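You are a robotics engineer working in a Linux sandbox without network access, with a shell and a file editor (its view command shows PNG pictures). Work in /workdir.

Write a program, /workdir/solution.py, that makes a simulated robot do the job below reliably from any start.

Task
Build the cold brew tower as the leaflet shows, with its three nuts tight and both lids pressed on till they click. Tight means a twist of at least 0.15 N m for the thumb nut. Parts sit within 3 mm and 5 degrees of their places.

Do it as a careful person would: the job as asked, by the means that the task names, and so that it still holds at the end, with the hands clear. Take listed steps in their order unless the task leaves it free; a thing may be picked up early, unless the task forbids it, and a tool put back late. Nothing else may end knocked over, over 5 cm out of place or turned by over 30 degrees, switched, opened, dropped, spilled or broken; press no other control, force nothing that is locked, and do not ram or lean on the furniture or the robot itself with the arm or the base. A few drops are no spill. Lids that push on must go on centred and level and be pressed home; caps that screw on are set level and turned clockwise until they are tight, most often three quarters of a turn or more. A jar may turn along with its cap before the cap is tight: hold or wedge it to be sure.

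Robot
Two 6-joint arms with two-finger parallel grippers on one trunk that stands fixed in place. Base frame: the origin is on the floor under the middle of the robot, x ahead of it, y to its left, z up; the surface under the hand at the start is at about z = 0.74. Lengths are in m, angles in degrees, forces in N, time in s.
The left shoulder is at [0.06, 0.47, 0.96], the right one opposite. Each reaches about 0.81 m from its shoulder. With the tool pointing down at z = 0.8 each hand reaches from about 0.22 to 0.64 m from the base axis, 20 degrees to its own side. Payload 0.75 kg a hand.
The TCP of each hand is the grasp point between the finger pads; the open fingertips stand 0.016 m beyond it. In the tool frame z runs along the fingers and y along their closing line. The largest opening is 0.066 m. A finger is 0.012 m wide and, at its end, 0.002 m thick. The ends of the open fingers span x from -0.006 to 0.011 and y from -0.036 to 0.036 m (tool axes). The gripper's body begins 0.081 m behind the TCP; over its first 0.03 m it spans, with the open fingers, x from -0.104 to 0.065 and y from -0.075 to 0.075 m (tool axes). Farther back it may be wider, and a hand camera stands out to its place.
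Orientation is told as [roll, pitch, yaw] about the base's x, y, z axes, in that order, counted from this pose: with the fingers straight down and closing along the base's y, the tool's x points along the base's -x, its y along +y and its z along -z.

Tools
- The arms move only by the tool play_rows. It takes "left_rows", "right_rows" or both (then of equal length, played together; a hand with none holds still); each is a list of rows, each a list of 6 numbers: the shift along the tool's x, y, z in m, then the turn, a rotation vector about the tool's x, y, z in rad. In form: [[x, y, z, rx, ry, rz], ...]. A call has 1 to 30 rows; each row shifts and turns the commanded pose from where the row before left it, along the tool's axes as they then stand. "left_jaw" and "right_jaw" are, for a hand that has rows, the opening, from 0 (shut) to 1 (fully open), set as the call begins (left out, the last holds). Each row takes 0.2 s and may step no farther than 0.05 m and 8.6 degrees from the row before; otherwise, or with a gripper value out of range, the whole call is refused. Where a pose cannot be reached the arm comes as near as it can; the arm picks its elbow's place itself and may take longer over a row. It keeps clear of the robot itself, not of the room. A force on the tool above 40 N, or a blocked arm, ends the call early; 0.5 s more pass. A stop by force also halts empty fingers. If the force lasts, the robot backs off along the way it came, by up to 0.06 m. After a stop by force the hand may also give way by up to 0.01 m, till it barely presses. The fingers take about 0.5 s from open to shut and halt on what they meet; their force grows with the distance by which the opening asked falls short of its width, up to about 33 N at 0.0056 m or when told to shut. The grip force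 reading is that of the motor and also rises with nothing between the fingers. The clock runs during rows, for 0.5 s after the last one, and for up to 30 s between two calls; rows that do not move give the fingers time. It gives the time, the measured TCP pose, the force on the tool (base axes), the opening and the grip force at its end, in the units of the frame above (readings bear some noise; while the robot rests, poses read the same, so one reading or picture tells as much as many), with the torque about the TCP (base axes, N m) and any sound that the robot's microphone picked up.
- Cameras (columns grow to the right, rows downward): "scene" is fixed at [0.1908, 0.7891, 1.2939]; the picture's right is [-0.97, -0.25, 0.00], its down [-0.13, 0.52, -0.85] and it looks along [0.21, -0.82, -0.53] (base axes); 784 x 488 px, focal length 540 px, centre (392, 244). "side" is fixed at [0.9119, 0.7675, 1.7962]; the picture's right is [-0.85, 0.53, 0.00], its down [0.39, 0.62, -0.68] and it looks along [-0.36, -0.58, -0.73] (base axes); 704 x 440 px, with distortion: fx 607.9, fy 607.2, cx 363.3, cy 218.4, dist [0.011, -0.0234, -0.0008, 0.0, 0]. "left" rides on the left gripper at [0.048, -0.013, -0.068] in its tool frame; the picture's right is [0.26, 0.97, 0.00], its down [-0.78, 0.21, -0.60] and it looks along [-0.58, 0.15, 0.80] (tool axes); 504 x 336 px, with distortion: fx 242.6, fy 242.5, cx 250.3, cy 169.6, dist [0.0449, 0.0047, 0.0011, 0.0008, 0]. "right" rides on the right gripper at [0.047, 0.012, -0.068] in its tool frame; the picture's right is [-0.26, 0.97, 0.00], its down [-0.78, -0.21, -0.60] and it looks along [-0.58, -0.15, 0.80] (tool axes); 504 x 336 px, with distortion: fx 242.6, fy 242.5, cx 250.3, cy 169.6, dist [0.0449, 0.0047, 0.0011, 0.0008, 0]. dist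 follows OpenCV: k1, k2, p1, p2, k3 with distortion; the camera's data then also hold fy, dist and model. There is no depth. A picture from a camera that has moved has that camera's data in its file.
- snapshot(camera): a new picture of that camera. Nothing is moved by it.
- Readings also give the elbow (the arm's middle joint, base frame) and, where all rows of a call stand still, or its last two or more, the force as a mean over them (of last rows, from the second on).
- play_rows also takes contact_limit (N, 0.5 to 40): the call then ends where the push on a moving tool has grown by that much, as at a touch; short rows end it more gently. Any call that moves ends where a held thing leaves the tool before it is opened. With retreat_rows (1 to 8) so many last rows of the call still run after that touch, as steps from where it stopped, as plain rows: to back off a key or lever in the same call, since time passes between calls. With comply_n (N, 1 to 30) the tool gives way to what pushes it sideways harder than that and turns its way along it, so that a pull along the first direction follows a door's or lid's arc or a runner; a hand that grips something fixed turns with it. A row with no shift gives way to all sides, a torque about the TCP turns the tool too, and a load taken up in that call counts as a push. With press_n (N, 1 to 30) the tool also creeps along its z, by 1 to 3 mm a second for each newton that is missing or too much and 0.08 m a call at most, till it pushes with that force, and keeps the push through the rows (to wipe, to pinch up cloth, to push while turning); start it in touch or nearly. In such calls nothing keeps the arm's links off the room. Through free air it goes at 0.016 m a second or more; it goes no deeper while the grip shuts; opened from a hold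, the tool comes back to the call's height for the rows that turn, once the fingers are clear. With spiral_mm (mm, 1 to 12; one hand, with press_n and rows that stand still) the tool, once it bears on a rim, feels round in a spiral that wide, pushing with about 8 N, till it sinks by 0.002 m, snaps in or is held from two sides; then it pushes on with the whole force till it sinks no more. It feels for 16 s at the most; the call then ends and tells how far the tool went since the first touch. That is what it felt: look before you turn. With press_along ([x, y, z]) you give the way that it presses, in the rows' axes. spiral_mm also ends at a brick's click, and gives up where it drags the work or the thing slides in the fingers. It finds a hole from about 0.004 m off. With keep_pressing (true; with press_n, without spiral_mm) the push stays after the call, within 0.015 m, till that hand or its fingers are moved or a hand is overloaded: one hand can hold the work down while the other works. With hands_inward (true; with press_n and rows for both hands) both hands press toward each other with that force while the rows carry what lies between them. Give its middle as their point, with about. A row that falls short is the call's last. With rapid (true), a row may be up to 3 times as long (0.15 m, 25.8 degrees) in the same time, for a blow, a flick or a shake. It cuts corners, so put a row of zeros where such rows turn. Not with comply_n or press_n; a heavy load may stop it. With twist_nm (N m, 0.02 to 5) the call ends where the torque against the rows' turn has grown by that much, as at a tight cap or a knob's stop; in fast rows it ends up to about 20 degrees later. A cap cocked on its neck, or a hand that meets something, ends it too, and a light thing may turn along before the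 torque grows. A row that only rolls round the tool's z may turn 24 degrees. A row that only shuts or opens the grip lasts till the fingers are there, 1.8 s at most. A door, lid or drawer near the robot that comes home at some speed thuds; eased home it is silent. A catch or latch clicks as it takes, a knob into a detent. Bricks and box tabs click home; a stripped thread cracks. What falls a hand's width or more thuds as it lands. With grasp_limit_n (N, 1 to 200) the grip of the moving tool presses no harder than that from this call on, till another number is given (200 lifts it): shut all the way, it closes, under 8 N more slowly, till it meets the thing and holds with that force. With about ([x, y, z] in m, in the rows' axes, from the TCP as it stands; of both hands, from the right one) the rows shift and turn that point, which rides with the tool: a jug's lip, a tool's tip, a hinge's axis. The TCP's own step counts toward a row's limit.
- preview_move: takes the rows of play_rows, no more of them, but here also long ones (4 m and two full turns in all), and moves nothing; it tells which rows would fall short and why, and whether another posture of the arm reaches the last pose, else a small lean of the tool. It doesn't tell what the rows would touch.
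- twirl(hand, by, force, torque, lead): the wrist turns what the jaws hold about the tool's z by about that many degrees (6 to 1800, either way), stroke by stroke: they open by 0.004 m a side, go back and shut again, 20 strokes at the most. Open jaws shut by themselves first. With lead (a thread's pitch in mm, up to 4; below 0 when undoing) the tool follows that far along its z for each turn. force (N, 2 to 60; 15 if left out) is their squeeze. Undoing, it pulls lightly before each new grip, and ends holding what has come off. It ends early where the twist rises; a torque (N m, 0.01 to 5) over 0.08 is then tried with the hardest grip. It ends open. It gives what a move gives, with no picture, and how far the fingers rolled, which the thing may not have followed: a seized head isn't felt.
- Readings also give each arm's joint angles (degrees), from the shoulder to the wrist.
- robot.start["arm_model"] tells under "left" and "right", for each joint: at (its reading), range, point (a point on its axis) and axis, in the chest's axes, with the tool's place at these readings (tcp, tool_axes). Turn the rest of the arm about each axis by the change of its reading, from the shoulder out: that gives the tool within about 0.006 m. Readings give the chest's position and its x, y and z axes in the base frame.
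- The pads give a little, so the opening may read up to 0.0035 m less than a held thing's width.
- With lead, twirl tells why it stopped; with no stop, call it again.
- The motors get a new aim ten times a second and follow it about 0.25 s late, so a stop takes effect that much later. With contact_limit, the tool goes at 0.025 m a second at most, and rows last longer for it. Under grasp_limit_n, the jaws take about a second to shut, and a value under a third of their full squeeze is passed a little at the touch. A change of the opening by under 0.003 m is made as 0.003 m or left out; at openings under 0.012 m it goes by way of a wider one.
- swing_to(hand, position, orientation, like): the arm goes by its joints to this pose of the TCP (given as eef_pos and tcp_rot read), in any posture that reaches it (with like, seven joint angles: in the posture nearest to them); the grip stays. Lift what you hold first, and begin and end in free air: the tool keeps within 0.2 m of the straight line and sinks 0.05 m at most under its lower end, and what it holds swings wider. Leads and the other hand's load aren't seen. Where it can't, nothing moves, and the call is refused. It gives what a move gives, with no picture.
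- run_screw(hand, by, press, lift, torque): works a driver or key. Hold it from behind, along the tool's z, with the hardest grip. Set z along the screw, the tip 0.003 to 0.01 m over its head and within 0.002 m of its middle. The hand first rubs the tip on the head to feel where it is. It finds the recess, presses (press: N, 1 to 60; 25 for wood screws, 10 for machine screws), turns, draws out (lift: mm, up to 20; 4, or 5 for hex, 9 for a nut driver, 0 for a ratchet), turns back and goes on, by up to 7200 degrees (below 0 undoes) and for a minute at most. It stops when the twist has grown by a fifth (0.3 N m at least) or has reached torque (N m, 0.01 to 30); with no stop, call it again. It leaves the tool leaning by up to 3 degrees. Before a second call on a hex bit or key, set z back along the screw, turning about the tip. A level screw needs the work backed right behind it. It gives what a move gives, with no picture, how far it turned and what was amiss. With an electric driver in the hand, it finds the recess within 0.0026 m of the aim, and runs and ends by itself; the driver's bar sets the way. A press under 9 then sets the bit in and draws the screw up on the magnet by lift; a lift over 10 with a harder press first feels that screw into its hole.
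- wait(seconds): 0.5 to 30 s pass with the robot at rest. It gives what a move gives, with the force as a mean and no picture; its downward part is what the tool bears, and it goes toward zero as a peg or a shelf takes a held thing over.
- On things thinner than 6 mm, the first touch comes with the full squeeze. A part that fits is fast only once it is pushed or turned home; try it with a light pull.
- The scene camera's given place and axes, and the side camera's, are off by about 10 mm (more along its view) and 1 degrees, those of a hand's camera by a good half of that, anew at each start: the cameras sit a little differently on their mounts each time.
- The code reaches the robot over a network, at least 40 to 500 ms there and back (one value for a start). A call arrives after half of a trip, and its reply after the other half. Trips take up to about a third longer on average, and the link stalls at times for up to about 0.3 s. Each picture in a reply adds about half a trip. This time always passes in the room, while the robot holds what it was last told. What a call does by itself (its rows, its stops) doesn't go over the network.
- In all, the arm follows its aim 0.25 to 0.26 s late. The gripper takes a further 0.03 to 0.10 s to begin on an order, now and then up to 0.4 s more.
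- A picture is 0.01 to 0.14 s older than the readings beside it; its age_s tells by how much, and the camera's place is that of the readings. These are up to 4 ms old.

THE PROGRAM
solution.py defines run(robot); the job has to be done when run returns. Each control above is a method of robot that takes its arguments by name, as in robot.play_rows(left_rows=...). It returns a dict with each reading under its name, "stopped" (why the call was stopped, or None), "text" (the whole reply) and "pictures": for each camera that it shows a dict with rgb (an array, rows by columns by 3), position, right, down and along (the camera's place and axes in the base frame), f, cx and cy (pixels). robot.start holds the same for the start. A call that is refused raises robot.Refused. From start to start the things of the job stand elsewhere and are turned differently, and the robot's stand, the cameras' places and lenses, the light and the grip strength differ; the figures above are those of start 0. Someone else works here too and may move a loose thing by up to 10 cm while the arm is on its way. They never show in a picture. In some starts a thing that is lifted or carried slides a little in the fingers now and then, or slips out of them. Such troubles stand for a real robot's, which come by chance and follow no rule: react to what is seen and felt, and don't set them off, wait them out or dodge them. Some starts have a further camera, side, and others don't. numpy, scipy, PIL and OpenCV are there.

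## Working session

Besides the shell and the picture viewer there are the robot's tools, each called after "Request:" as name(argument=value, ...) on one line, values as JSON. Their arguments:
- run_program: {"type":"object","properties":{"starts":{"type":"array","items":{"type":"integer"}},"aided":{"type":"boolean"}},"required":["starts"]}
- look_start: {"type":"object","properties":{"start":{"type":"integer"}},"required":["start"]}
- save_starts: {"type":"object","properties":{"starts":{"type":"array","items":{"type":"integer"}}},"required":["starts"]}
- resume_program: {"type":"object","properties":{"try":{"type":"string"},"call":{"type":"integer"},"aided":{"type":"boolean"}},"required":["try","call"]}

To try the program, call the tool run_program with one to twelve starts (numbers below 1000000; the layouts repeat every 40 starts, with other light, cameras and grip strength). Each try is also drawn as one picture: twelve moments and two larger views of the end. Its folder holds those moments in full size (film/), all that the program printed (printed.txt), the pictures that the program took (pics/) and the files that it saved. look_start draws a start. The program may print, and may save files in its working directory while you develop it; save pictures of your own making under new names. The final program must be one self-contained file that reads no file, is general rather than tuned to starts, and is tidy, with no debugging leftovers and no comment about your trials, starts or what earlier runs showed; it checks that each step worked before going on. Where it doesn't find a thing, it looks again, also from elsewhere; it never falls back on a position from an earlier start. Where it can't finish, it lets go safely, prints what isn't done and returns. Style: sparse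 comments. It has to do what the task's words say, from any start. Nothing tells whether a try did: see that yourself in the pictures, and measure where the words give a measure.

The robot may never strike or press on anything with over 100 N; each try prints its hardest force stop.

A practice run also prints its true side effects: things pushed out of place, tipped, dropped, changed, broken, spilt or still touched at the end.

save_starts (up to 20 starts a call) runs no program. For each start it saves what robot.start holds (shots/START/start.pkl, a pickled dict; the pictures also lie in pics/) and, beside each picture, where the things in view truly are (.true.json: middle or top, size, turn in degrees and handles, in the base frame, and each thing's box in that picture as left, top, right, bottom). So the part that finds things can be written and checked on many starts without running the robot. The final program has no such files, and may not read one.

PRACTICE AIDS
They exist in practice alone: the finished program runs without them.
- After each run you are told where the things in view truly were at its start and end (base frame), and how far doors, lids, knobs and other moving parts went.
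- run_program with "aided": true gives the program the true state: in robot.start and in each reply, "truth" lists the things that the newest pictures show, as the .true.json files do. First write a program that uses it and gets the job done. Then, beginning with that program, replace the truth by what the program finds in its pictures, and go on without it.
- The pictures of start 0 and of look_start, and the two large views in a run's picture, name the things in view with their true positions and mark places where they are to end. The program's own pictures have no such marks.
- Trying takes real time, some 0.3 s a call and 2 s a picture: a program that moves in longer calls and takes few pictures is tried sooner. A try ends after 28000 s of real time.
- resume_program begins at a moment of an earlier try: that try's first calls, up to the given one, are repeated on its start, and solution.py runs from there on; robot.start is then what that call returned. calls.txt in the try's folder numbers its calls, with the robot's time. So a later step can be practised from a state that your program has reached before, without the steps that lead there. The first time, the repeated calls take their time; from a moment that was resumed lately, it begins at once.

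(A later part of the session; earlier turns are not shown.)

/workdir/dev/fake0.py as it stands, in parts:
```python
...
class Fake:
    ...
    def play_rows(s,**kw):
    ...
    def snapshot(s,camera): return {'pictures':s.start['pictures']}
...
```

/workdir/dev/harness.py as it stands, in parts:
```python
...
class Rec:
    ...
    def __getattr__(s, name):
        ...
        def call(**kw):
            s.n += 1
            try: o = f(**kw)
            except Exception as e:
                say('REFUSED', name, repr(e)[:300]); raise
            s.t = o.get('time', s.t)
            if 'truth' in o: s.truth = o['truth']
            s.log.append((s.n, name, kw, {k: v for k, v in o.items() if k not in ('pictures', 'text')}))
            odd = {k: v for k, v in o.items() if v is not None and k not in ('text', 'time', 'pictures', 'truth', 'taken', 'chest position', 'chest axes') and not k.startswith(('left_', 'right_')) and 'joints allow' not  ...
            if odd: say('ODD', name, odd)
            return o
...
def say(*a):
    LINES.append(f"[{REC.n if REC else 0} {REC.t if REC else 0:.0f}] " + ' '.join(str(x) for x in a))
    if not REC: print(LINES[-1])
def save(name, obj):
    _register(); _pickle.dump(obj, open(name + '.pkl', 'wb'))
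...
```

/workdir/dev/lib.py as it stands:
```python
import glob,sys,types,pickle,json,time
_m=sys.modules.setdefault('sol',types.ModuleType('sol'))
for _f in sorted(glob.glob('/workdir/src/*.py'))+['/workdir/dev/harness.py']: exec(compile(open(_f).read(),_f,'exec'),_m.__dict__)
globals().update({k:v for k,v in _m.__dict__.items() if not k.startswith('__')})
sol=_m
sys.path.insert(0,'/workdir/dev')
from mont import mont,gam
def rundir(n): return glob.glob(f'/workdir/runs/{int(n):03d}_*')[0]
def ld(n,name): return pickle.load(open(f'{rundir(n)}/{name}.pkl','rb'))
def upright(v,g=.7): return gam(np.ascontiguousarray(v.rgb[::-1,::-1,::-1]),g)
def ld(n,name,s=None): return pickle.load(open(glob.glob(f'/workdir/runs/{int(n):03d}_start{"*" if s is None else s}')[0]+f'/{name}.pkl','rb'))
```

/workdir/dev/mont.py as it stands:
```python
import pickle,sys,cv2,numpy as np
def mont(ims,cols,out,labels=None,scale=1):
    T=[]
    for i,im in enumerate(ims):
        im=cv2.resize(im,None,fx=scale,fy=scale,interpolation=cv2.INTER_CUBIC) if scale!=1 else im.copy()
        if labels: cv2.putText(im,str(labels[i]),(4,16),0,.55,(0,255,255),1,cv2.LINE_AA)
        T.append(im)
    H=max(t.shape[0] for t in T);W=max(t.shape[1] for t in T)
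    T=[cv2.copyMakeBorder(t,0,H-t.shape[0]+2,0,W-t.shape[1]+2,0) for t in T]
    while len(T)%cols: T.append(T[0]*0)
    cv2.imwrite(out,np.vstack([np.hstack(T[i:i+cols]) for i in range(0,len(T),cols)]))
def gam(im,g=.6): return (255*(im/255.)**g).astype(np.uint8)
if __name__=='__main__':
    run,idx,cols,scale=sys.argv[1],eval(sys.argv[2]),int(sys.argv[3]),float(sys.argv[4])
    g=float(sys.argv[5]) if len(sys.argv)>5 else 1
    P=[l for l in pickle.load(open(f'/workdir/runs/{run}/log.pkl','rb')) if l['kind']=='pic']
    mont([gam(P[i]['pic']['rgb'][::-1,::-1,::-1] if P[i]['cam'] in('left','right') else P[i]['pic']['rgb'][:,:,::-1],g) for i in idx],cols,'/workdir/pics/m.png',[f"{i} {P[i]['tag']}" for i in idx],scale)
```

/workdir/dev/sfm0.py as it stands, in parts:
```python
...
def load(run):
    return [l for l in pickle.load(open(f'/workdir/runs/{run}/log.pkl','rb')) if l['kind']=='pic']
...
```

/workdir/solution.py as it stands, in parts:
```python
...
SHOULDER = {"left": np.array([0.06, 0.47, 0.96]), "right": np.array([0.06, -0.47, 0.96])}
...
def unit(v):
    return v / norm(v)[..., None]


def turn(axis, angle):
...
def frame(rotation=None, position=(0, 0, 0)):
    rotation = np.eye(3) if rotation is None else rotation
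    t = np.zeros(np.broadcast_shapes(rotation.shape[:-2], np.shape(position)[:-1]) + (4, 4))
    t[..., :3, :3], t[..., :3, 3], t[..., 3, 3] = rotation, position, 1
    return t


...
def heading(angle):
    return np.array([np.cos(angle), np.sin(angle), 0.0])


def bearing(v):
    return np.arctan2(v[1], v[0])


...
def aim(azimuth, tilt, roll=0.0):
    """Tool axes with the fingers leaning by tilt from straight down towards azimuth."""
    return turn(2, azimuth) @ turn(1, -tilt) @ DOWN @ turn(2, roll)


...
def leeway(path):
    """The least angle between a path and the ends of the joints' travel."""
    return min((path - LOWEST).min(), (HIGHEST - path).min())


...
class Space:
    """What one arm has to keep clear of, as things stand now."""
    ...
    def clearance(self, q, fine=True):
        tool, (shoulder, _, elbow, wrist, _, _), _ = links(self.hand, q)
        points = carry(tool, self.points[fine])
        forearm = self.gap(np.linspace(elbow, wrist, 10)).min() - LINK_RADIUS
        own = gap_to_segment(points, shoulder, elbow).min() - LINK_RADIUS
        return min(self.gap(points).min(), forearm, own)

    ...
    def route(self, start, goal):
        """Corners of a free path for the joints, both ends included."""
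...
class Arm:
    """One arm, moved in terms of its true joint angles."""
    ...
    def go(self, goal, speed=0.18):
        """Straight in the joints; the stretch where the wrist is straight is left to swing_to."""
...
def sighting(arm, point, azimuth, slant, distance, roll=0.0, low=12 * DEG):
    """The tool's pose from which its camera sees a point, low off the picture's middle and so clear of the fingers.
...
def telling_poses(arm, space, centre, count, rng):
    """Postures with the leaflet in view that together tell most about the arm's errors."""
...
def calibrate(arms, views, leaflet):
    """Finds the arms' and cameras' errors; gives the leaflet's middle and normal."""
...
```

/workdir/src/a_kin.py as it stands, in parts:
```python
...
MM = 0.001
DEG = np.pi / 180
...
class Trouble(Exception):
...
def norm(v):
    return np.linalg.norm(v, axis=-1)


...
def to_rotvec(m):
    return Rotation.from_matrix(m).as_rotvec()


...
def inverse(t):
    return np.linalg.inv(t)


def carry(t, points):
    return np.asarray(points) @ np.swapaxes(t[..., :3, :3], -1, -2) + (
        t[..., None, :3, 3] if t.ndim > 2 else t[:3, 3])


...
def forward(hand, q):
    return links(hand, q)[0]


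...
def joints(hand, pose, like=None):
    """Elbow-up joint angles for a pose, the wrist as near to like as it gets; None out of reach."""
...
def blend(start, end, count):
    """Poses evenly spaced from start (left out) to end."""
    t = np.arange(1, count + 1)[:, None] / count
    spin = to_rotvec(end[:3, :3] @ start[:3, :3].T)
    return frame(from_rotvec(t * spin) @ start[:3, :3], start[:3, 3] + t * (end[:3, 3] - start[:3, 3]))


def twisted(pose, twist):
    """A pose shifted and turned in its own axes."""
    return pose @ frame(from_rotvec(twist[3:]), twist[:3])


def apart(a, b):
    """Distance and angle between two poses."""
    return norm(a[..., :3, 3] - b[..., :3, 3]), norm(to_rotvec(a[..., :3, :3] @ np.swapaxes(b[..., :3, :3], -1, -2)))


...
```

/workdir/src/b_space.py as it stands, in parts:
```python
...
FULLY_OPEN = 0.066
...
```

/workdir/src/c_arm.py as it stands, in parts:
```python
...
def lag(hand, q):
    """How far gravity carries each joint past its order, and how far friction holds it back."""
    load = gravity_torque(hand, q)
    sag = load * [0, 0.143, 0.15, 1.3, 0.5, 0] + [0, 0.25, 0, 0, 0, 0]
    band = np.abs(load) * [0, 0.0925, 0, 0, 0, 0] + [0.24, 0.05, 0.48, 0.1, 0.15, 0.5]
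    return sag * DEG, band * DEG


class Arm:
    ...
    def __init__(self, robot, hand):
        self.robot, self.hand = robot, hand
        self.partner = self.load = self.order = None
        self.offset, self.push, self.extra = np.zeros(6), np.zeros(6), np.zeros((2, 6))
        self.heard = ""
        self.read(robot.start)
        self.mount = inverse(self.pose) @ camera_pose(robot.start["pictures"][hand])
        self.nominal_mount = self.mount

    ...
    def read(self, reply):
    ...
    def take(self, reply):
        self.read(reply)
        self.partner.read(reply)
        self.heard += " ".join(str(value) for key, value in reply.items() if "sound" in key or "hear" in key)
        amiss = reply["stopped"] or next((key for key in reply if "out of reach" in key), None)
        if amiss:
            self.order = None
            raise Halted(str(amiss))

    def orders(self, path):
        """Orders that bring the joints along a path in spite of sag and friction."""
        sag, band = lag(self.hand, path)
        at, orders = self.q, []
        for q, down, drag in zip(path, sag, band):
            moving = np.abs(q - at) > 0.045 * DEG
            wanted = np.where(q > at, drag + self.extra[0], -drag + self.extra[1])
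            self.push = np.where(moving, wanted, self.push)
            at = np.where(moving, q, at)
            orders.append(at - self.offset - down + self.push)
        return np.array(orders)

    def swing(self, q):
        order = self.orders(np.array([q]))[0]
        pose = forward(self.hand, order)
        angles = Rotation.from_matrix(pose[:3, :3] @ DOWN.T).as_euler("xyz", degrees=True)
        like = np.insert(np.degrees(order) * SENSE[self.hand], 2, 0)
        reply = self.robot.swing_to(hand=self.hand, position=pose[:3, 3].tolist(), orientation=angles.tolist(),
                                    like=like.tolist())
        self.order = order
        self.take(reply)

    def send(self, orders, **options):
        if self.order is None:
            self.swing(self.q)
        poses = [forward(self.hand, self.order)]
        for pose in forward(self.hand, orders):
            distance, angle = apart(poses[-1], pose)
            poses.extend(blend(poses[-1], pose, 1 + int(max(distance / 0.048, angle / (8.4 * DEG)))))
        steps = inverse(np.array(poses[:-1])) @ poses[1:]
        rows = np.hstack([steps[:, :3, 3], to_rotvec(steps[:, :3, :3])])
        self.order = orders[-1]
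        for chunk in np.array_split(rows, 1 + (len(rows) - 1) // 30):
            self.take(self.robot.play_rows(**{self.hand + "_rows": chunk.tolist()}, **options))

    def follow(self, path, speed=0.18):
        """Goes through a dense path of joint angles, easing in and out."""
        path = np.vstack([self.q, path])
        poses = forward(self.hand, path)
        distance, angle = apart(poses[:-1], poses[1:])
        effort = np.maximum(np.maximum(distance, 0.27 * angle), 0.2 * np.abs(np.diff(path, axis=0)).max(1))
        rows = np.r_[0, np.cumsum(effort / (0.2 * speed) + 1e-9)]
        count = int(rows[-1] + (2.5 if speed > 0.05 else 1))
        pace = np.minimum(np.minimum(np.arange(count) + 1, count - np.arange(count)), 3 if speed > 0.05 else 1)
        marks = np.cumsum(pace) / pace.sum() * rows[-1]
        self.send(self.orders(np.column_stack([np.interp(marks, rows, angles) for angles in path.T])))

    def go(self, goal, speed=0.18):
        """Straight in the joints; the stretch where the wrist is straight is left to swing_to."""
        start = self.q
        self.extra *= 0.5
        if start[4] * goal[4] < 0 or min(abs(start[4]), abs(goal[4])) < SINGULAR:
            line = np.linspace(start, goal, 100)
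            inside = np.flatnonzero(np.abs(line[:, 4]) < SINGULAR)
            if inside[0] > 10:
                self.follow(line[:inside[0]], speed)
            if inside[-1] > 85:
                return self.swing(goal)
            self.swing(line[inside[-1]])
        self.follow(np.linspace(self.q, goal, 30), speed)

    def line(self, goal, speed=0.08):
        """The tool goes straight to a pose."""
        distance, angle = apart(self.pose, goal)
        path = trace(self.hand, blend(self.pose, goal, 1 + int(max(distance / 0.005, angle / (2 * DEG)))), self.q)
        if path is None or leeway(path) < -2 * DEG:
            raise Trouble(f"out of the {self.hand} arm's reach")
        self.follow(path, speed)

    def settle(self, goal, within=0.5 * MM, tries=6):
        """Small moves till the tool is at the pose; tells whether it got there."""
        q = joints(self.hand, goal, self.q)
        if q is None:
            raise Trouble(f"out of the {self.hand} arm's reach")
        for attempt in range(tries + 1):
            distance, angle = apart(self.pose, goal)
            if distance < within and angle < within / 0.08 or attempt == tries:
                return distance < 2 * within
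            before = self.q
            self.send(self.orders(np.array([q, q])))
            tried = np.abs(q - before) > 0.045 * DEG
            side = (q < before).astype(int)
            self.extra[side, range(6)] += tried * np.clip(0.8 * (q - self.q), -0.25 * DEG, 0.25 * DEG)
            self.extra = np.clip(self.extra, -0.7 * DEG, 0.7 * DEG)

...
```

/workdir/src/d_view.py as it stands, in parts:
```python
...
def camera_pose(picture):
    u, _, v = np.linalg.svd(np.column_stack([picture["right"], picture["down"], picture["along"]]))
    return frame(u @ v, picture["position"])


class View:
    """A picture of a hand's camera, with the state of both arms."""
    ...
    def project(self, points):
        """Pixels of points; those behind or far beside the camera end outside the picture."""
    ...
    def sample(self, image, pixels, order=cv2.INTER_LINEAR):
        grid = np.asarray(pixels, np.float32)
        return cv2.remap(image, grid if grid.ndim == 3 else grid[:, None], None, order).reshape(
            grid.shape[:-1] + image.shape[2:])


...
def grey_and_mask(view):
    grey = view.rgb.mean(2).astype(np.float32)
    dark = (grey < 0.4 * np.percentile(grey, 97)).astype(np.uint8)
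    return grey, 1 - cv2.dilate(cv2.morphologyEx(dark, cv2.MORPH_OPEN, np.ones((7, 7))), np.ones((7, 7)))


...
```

View /workdir/pics/m.png

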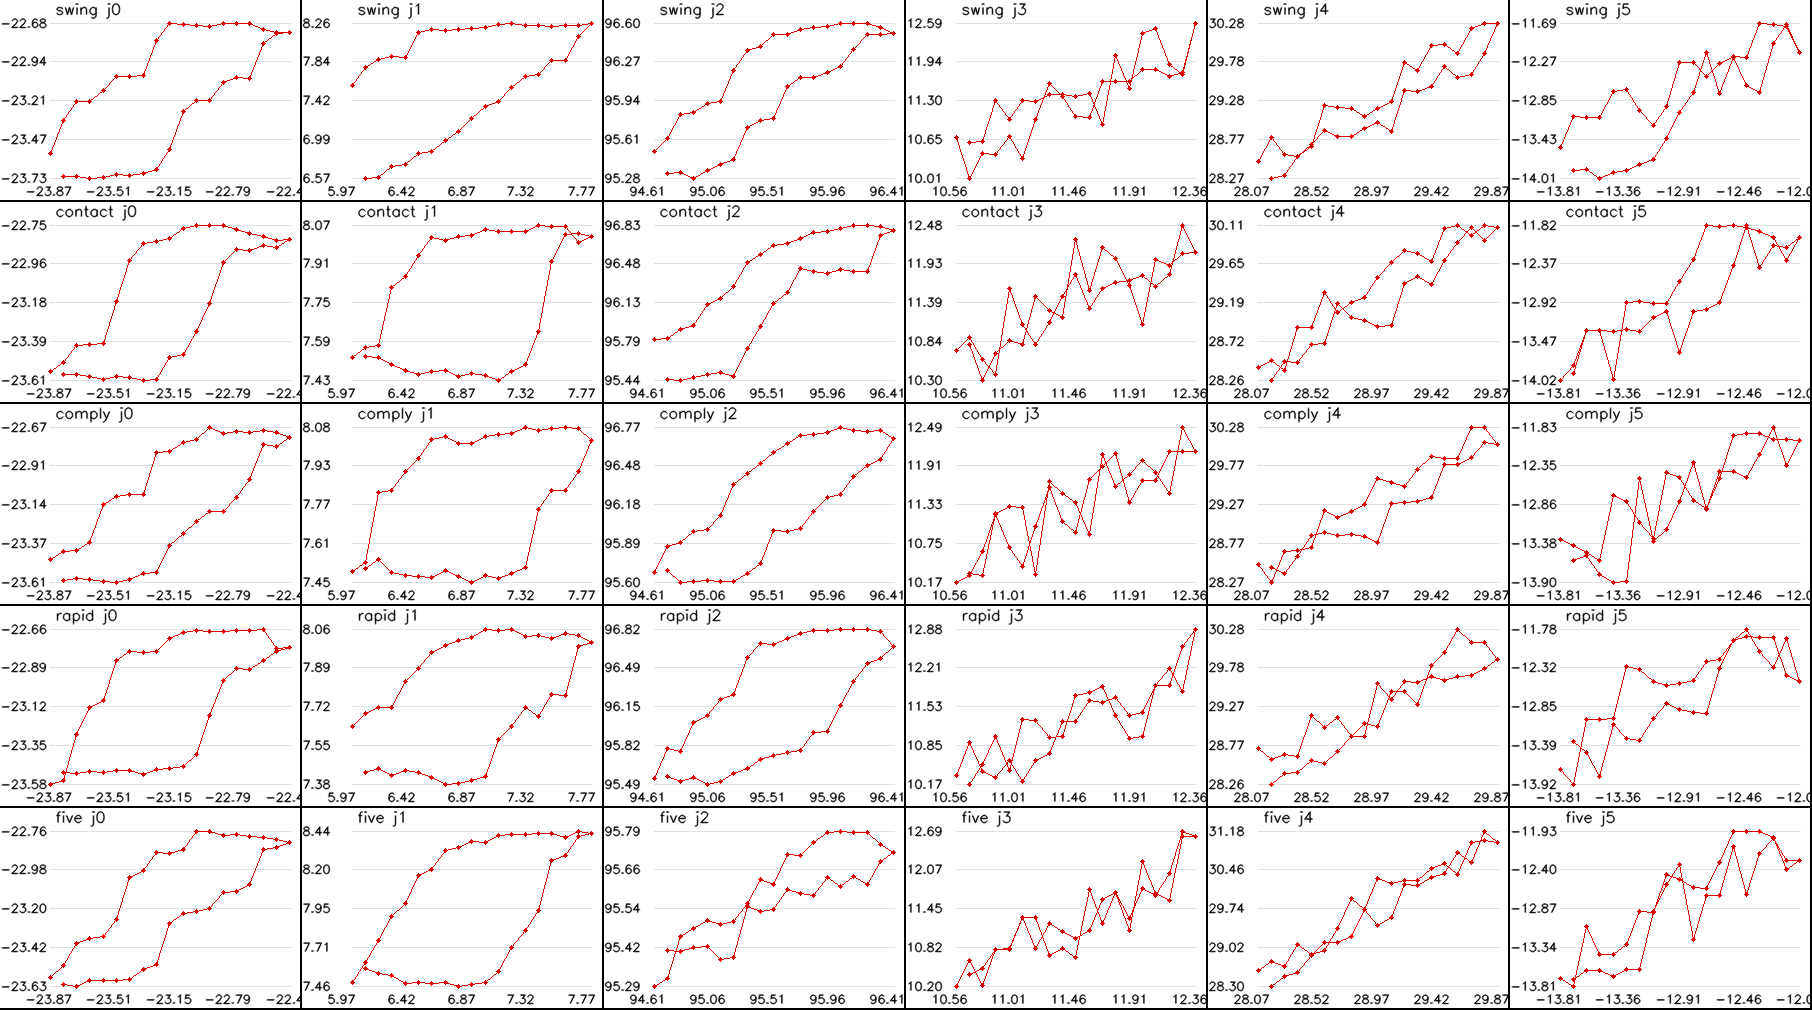

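```bash
cd /workdir/dev; cat > a7.py <<'E'
from lib import *
C=[c for c in ld(12,'calls') if c[1]=='play_rows'][-36:];K=[k for k in ld(12,'keep') if k[0]=='five']
step=np.array([.08,.1,.1,.1,.1,.1])*DEG
print(np.array(C[0][2]['left_rows'])[0]*1000)
for dp,dr in((9,9),(4,4),(3,3),(4,3),(5,4)):
    T=forward('left',K[0][1]-step)
    for c in C[:18]:
        for r in c[2]['left_rows']: T=twisted(T,np.r_[np.round(r[:3],dp),np.round(r[3:],dr)])
    print(dp,dr,np.degrees(joints('left',T,K[17][1])-K[17][1]))
A=[k for k in ld(12,'keep') if k[0]=='rapid']
print(np.degrees(np.mean([K[i][2]-A[i][2] for i in range(15,21)],0)))
E
python3 a7.py; head -c 700 ../runs/012*/calls.txt
```

```text
[ 0.34  0.2   0.21 -0.52  0.99  0.54]
9 9 [-0. -0. -0. -0.  0.  0.]
4 4 [ 0.06  0.17 -0.82 -0.23  0.62  0.11]
3 3 [-2.11  0.12 -6.96 -0.98  6.91  2.51]
4 3 [ 0.62  0.13 -0.86 -2.81  0.42  5.29]
5 4 [-0.04  0.02  0.03  0.17 -0.04 -0.38]
[-0.07  0.43 -0.98 -0.01  0.88  0.  ]
1 1.0 s swing_to
2 2.3 s swing_to
3 5.1 s play_rows
4 9.0 s play_rows
5 12.4 s play_rows
6 13.5 s swing_to
7 14.6 s swing_to
8 15.7 s swing_to
9 16.8 s swing_to
10 18.0 s swing_to
11 19.1 s swing_to
12 20.2 s swing_to
13 21.3 s swing_to
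14 22.5 s swing_to
15 23.6 s swing_to
16 24.8 s swing_to
17 25.9 s swing_to
18 27.1 s swing_to
19 28.3 s swing_to
20 29.3 s swing_to
21 30.4 s swing_to
22 31.5 s swing_to
23 32.6 s swing_to
24 33.8 s swing_to
25 34.9 s swing_to
26 36.0 s swing_to
27 37.1 s swing_to
28 38.3 s swing_to
29 39.5 s swing_to
30 40.7 s swing_to
31 41.8 s swing_to
32 42.9 s swing_to
33 43.9 s swing_to
34 45.1 s swing_to
35 46.1 s swing_to
36 47.3 s swing_to
37 48.4 s swing_to
38 49.5
```

```bash
cd /workdir; python3 - <<'E'
import re
p='src/c_arm.py';s=open(p).read()
s=s.replace('''        self.partner = self.load = self.order = None
        self.offset, self.push, self.extra = np.zeros(6), np.zeros(6), np.zeros((2, 6))
''','''        self.partner = self.load = self.aimed = None
        self.offset, self.push, self.bias = np.zeros((3, 6))
        self.in_step = False
''')
s=s.replace('''        if amiss:
            self.order = None
''','''        if amiss:
            self.aimed = forward(self.hand, self.reading - lag(self.hand, self.q)[0])
            self.in_step, self.push = False, np.zeros(6)
''')
s=s.replace('''            wanted = np.where(q > at, drag + self.extra[0], -drag + self.extra[1])
            self.push = np.where(moving, wanted, self.push)
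            at = np.where(moving, q, at)
            orders.append(at - self.offset - down + self.push)
''','''            self.push = np.where(moving, np.sign(q - at) * drag, self.push)
            at = np.where(moving, q, at)
            orders.append(at - self.offset - down + self.push + self.bias)
''')
s=s.replace('''        self.order = order
        self.take(reply)
''','''        self.aimed, self.in_step = pose, True
        self.take(reply)
''')
a=s.index('    def send(');b=s.index('    def follow(')
s=s[:a]+'''    def send(self, orders, rest=2, **options):
        """Plays orders as rows, which the robot takes to four decimals, and then rests for some rows."""
        rows = []
        for goal in forward(self.hand, orders):
            distance, angle = apart(self.aimed, goal)
            for pose in blend(self.aimed, goal, 1 + int(max(distance / 0.048, angle / (8.4 * DEG)))):
                step = inverse(self.aimed) @ pose
                rows.append(np.r_[step[:3, 3], to_rotvec(step[:3, :3])].round(4))
                self.aimed = twisted(self.aimed, rows[-1])
        rows = np.array(rows + [np.zeros(6)] * rest)
        for chunk in np.array_split(rows, 1 + (len(rows) - 1) // 30):
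            self.take(self.robot.play_rows(**{self.hand + "_rows": chunk.tolist()}, **options))

'''+s[b:]
s=s.replace('''        start = self.q
        self.extra *= 0.5
''','''        self.bias = np.zeros(6)
        if not self.in_step:
            self.swing(self.q)
        start = self.q
''')
a=s.index('    def settle(')
s=s[:a]+'''    def settle(self, goal, within=0.6 * MM, tries=6, point=(0, 0, 0)):
        """Small moves till a point that rides with the tool is where the goal has it; tells whether it got there."""
        q = joints(self.hand, goal, self.q)
        if q is None:
            raise Trouble(f"out of the {self.hand} arm's reach")
        for attempt in range(tries + 1):
            miss = norm((carry(self.pose, point) - carry(goal, point)) * [1, 1, 0.4])
            if miss < within or attempt == tries:
                return miss < 2 * within
            self.push = np.zeros(6)
            self.send(self.orders(np.array([q])), rest=1)
            self.bias = np.clip(self.bias + 0.3 * (q - self.q), -0.4 * DEG, 0.4 * DEG)

    def jaws(self, width, force=200.0):
        jaw = float(np.clip(width / FULLY_OPEN, 0, 1))
        self.take(self.robot.play_rows(**{self.hand + "_rows": [[0.0] * 6], self.hand + "_jaw": jaw},
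                                       grasp_limit_n=force))

    def look(self):
        picture = self.robot.snapshot(camera=self.hand)["pictures"][self.hand]
        reading = joints(self.hand, camera_pose(picture) @ inverse(self.nominal_mount), self.reading)
        if reading is not None and np.abs(reading - self.reading).max() < 4 * DEG:
            self.reading = reading
        return View(self, picture)
'''
open(p,'w').write(s)
p='dev/harness.py';s=open(p).read()
s=s.replace("'truth', 'taken',","'truth', 'taken', 'taken ',").replace("if v is not None and k not in","if v is not None and name != 'snapshot' and k not in")
open(p,'w').write(s)
E
cd dev; cat > v2.py <<'E'
from lib import *
s=int(sys.argv[1])
arms,leaflet,views,survey,truths=ld(8,'survey',s)
X,Y=np.meshgrid(np.arange(.8,.2,-.001),np.arange(.62,-.68,-.001),indexing='ij');G=np.dstack([X,Y,0*X+.76])
acc=0;W=1e-9
for v in survey:
    px=v.project(G);g,m=grey_and_mask(v);im=v.sample(v.rgb,px).astype(float)
    ins=v.sample(np.ones(v.rgb.shape[:2],np.float32),px)*(v.sample((cv2.blur(g,(5,5))>48).astype(np.float32),px)+.001)
    w=ins/norm(G-v.eye)**12;acc=acc+im*w[...,None];W=W+w
im=(acc/W[...,None]).astype(np.uint8)[...,::-1].copy();im=gam(im,.7)
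for x in np.arange(.2,.81,.1): cv2.putText(im,f'{x:.1f}',(0,int((.8-x)*1000)),0,.4,(0,255,255));cv2.line(im,(0,int((.8-x)*1000)),(1300,int((.8-x)*1000)),(0,255,255))
for y in np.arange(-.6,.61,.1): cv2.putText(im,f'{y:.1f}',(int((.62-y)*1000),12),0,.4,(0,255,255));cv2.line(im,(int((.62-y)*1000),0),(int((.62-y)*1000),600),(0,255,255))
cv2.imwrite('/workdir/pics/m.png',im)
E
python3 v2.py 8
```

```text
(no output)
```

View /workdir/pics/m.png

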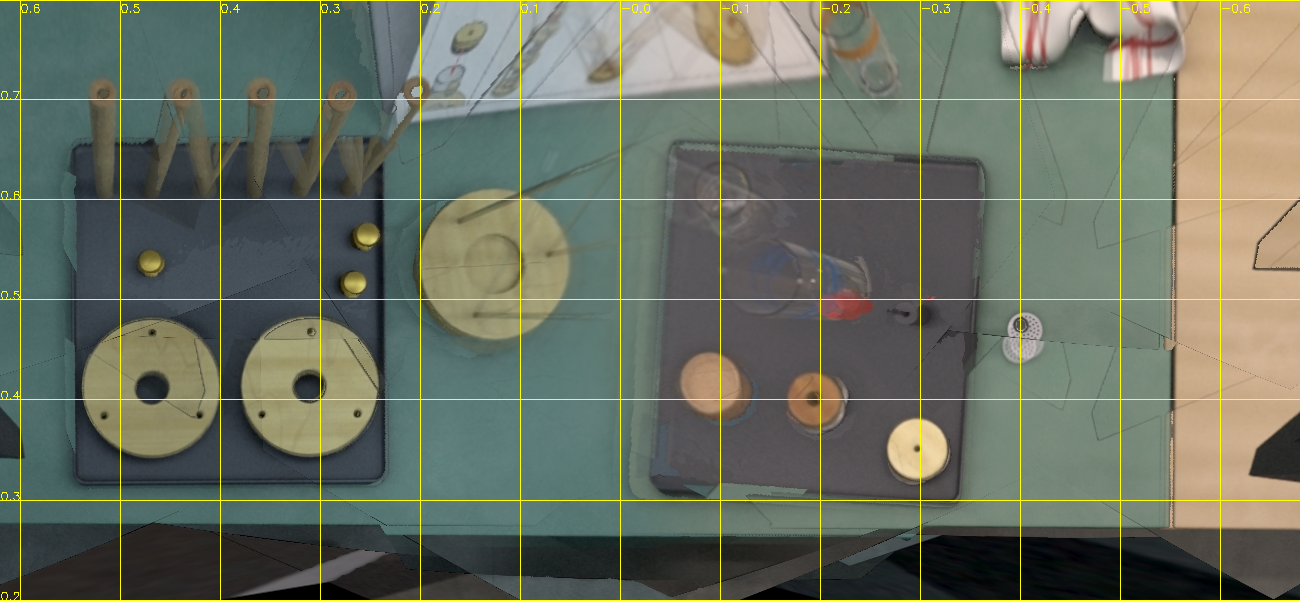

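```bash
cd /workdir; cat > dev/pre.py <<'E'
PARK = {h: np.radians([s * 12, -22, 105, 0, 85, 0]) for h, s in (("left", 1), ("right", -1))}
class W: pass
def travel(arm, q, **kw):
    r = Space(arm, W.rings, W.leaflet, **kw).route(arm.q, q)
    for c in r[1:]: arm.go(c)
def begin(robot):
    arms = W.arms = [Arm(robot, h) for h in SHOULDER]
    arms[0].partner, arms[1].partner = arms[1], arms[0]
    W.leaflet = (np.array([.79, -.08, .87]), unit(np.array([.87, 0, -.5])))
    W.rings = [(0.48, -0.02, 0, 0.27, 0, 0.985), (0.7, 0, 0, 0.75, 0, 0.85)]
    for arm in arms: arm.swing(arm.q - [0, max(0.02, (1.06 - arm.pose[2, 3]) / 0.45), 0, 0, 0, 0])
    for arm in arms: travel(arm, PARK[arm.hand])
    views = []; rng = np.random.default_rng(0)
    for arm in arms:
        for q in telling_poses(arm, Space(arm, W.rings, W.leaflet), W.leaflet[0], 11, rng):
            travel(arm, q); views.append(arm.look())
        travel(arm, PARK[arm.hand])
    W.leaflet = calibrate(arms, views, W.leaflet); W.cal = views
    say(W.leaflet, np.degrees(np.std([v.play for v in views], 0)) * 100)
    for a in arms:
        d = inverse(a.nominal_mount) @ a.mount
        say(np.degrees(a.offset), d[:3, 3] * 1000, np.degrees(to_rotvec(d[:3, :3])))
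    return arms
E
cat > dev/x4.py <<'E'
@harnessed
def run(robot):
    left, right = begin(robot)
    T = [(t['name'], t['centre'][0], t['centre'][1], t['size'][0] / 2, *t['foot_top_z']) for t in robot.start['truth']]
    T += [('brown', .40, -.194, .026, .745, .765), ('pale', .351, -.297, .03, .745, .765), ('nut', .563, .254, .013, .745, .763), ('nut', .516, .266, .013, .745, .763)]
    def rings(base, yaw):
        return [(x, y, 0, r, lo, hi) for n, x, y, r, lo, hi in T[1:]] + [(*base, 0, .075, .74, .758)] + [(*(base + .055 * heading(yaw + k * 120 * DEG)[:2]), 0, .003, .74, .975) for k in range(3)]
    B = np.array(T[0][1:3]); W.rings = rings(B, 40 * DEG)
    out = []
    tip = lambda k: B + .055 * heading((40 + 120 * k) * DEG)[:2]
    S = [(left, T[i]) for i in (3, 8, 14, 0)] + [(left, ('tip', *tip(1), 0, .96, .975))] + [(right, t) for t in T[9:14] + T[15:17]]
    S = [(left if t[2] > 0 else right, t) for t in T[:1] + T[3:4] + T[8:17] + [('tip', *tip(1), 0, .96, .975)]]
    S.sort(key=lambda s: s[0].hand)
    for arm, (name, x, y, r, lo, hi) in S:
        if arm is right and abs(left.q - PARK['left']).max() > .1: travel(left, PARK['left'])
        p = np.array([x, y, .76 if 'base' in name else (lo + hi) / 2]); space = Space(arm, W.rings, W.leaflet)
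        for slant in (20, 50, 72):
            best = None
            for d, az, low in itertools.product((.11, .13, .15, .18, .22, .27), np.radians([0, -25, 25, -50, 50, -75, 75]), (8, 18)):
                if d < 1.6 * r + .5 * (hi - lo) * (name != 'tower base') + .07: continue
                q = joints(arm.hand, sighting(arm, p, bearing(p - SHOULDER[arm.hand]) + az, slant * DEG, d, low=low * DEG))
                if q is None or leeway(q) < 3 * DEG or abs(q[4]) < 10 * DEG or space.clearance(q) < 0.012: continue
                best = q; break
            if best is None: say('none', name, slant); continue
            try: travel(arm, best)
            except Halted: raise
            except Trouble as e: say(e); continue
            out.append((name, x, y, lo, hi, arm.look())); say(name, slant, d)
    travel(right, PARK['right'])
    save('close', (W.arms, W.leaflet, W.cal, out))
    rod = np.r_[tip(1), .80]; G = frame(None, [-.004, 0, -.005])
    grip = frame(aim(-30 * DEG, 50 * DEG), rod) @ G
    pre = twisted(grip, [0, 0, -.05, 0, 0, 0])
    left.jaws(.03); travel(left, joints('left', pre)); left.line(grip); left.settle(grip, 1 * MM, 2); left.jaws(0); say('w', left.width)
    KEEP.append(left.look()); say(robot.truth[0])
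    move = frame(turn(2, -40 * DEG), [.385, .09, 0]) @ frame(None, [-B[0], -B[1], 0])
    left.line(move @ grip, .04); KEEP.append(left.look()); say(robot.truth[0], left.force)
    left.jaws(.03); left.line(twisted(left.pose, [0, 0, -.05, 0, 0, 0])); W.rings = rings(np.array([.385, .09]), 0); travel(left, PARK['left'])
E
cat > dev/mk.sh <<'E'
#!/bin/sh
cd /workdir; (cat src/*.py dev/harness.py; for f in "$@"; do cat dev/$f; done) > solution.py; python3 -m py_compile solution.py
E
dev/mk.sh pre.py x4.py; python3 -c "
import json
for t in json.load(open('shots/8/pics/000_scene.true.json'))['things']: print(t['name'],end=', ')"
```

```text
tower base, bamboo sleeve, bamboo sleeve, bamboo sleeve, bamboo sleeve, bamboo sleeve, bamboo sleeve, round shelf, round shelf, cork coaster, coffee beaker, narrow brew cup, filter disc, wide water tank, drip needle, thumb nut, 
```

Request:
run_program(starts=[8], aided=true)

```text
start 8: the program ran to its end; ended at 391 s after 193 calls; force stops 0; side effects: none; picture: runs/013_start8/film.png
truly, at the start (base frame, m): tower base middle [0.535, 0.128, 0.858], turned -170.0 degrees; bamboo sleeve middle [0.615, 0.519, 0.792], turned 91.0 degrees; bamboo sleeve middle [0.616, 0.469, 0.792], turned 91.0 degrees; bamboo sleeve middle [0.616, 0.419, 0.792], turned 91.0 degrees; bamboo sleeve middle [0.617, 0.369, 0.792], turned 91.0 degrees; bamboo sleeve middle [0.618, 0.319, 0.792], turned 91.0 degrees; bamboo sleeve middle [0.618, 0.269, 0.792], turned 91.0 degrees; round shelf middle [0.409, 0.47, 0.759], turned -89.0 degrees; round shelf middle [0.411, 0.312, 0.759], turned -89.0 degrees; cork coaster middle [0.419, -0.087, 0.751], turned 34.0 degrees; coffee beaker middle [0.587, -0.11, 0.775], turned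 -96.0 degrees; narrow brew cup middle [0.725, -0.255, 0.772], turned -161.0 degrees; filter disc middle [0.473, -0.403, 0.771], turned -57.0 degrees; wide water tank middle [0.509, -0.222, 0.781], turned 95.0 degrees; drip needle middle [0.486, -0.29, 0.789], turned 87.0 degrees; thumb nut middle [0.536, 0.472, 0.754], turned 91.0 degrees
truly, at the end (base frame, m): tower base middle [0.422, 0.139, 0.858], turned -155.0 degrees; bamboo sleeve middle [0.615, 0.519, 0.792], turned 91.0 degrees; bamboo sleeve middle [0.616, 0.469, 0.792], turned 91.0 degrees; bamboo sleeve middle [0.616, 0.419, 0.792], turned 91.0 degrees; bamboo sleeve middle [0.617, 0.369, 0.792], turned 91.0 degrees; bamboo sleeve middle [0.618, 0.319, 0.792], turned 91.0 degrees; bamboo sleeve middle [0.618, 0.269, 0.792], turned 91.0 degrees; round shelf middle [0.409, 0.47, 0.759], turned -89.0 degrees; round shelf middle [0.411, 0.312, 0.759], turned -89.0 degrees; cork coaster middle [0.479, -0.14, 0.751], turned 40.0 degrees; coffee beaker middle [0.587, -0.11, 0.775], turned -96.0 degrees; narrow brew cup middle [0.725, -0.255, 0.772], turned -161.0 degrees; filter disc middle [0.473, -0.403, 0.771], turned -57.0 degrees; wide water tank middle [0.509, -0.222, 0.781], turned 95.0 degrees; drip needle middle [0.486, -0.29, 0.789], turned 87.0 degrees; thumb nut middle [0.536, 0.472, 0.754], turned 91.0 degrees
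[193 391] real 248 cpu 12
```

```bash
cd /workdir; cut -c1-220 runs/013*/say.txt
```

```text
[52 107] (array([0.79, 0.03, 0.88]), array([ 0.86,  0.1 , -0.5 ])) [1.35 1.43 0.89 1.15 1.62 1.12]
[52 107] [-1.72  0.01 -0.11  3.41 -0.87 -2.57] [ 3.84  0.93 13.69] [-0.07  0.51  0.22]
[52 107] [-1.08 -0.08 -0.11  2.1   0.96  0.52] [-3.91  5.26 10.58] [-0.31 -0.02  0.04]
[55 118] tower base 20 0.27
[58 123] tower base 50 0.22
[63 132] tower base 72 0.22
[67 141] bamboo sleeve 20 0.15
[70 146] bamboo sleeve 50 0.15
[74 153] bamboo sleeve 72 0.15
[77 158] round shelf 20 0.22
[79 162] round shelf 50 0.22
[82 168] round shelf 72 0.22
[85 175] thumb nut 20 0.11
[88 180] thumb nut 50 0.11
[93 189] thumb nut 72 0.11
[97 199] tip 20 0.11
[99 202] tip 50 0.11
[102 208] tip 72 0.11
[105 217] cork coaster 20 0.13
[108 222] cork coaster 50 0.13
[113 230] cork coaster 72 0.13
[113 230] none coffee beaker 20
[118 239] coffee beaker 50 0.15
[121 246] coffee beaker 72 0.15
[121 246] none narrow brew cup 20
[124 252] narrow brew cup 50 0.15
[127 258] narrow brew cup 72 0.15
[130 264] filter disc 20 0.15
[133 269] filter disc 50 0.15
[137 275] filter disc 72 0.15
[141 284] wide water tank 20 0.18
[143 288] wide water tank 50 0.18
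[148 297] wide water tank 72 0.18
[153 307] drip needle 20 0.13
[156 313] drip needle 50 0.13
[161 322] drip needle 72 0.13
[166 332] brown 20 0.13
[169 337] brown 50 0.13
[174 346] brown 72 0.13
[184 369] w 0.0055
[185 369] {'name': 'tower base', 'centre': [0.535, 0.128, 0.858], 'size': [0.15, 0.15, 0.235], 'yaw': -171.0, 'tilt': 0, 'foot_top_z': [0.74, 0.975]}
[188 379] {'name': 'tower base', 'centre': [0.422, 0.139, 0.858], 'size': [0.15, 0.15, 0.235], 'yaw': -155.0, 'tilt': 0, 'foot_top_z': [0.74, 0.975]} [ 6.2 -1.9 -5.1]
[193 391] real 248 cpu 12
```

```bash
cd /workdir/dev; cat > v3.py <<'E'
from lib import *
arms,leaflet,cal,out=ld(13,'close')
ims=[];L=[]
for i,(name,x,y,lo,hi,v) in enumerate(out):
    if name in('tower base','round shelf','bamboo sleeve'): continue
    c=v.project(np.array([x,y,(lo+hi)/2]));S=170 if hi-lo>.03 else 140 if name not in('thumb nut','tip') else 85
    im=cv2.getRectSubPix(v.rgb,(S,S),tuple(map(float,c)))[::-1,::-1,::-1]
    ims.append(gam(cv2.resize(im,(320,320),interpolation=cv2.INTER_CUBIC),.7));L.append(f'{i} {name}')
mont(ims,6,'/workdir/pics/m.png',L)
E
python3 v3.py
```

```text
(no output)
```

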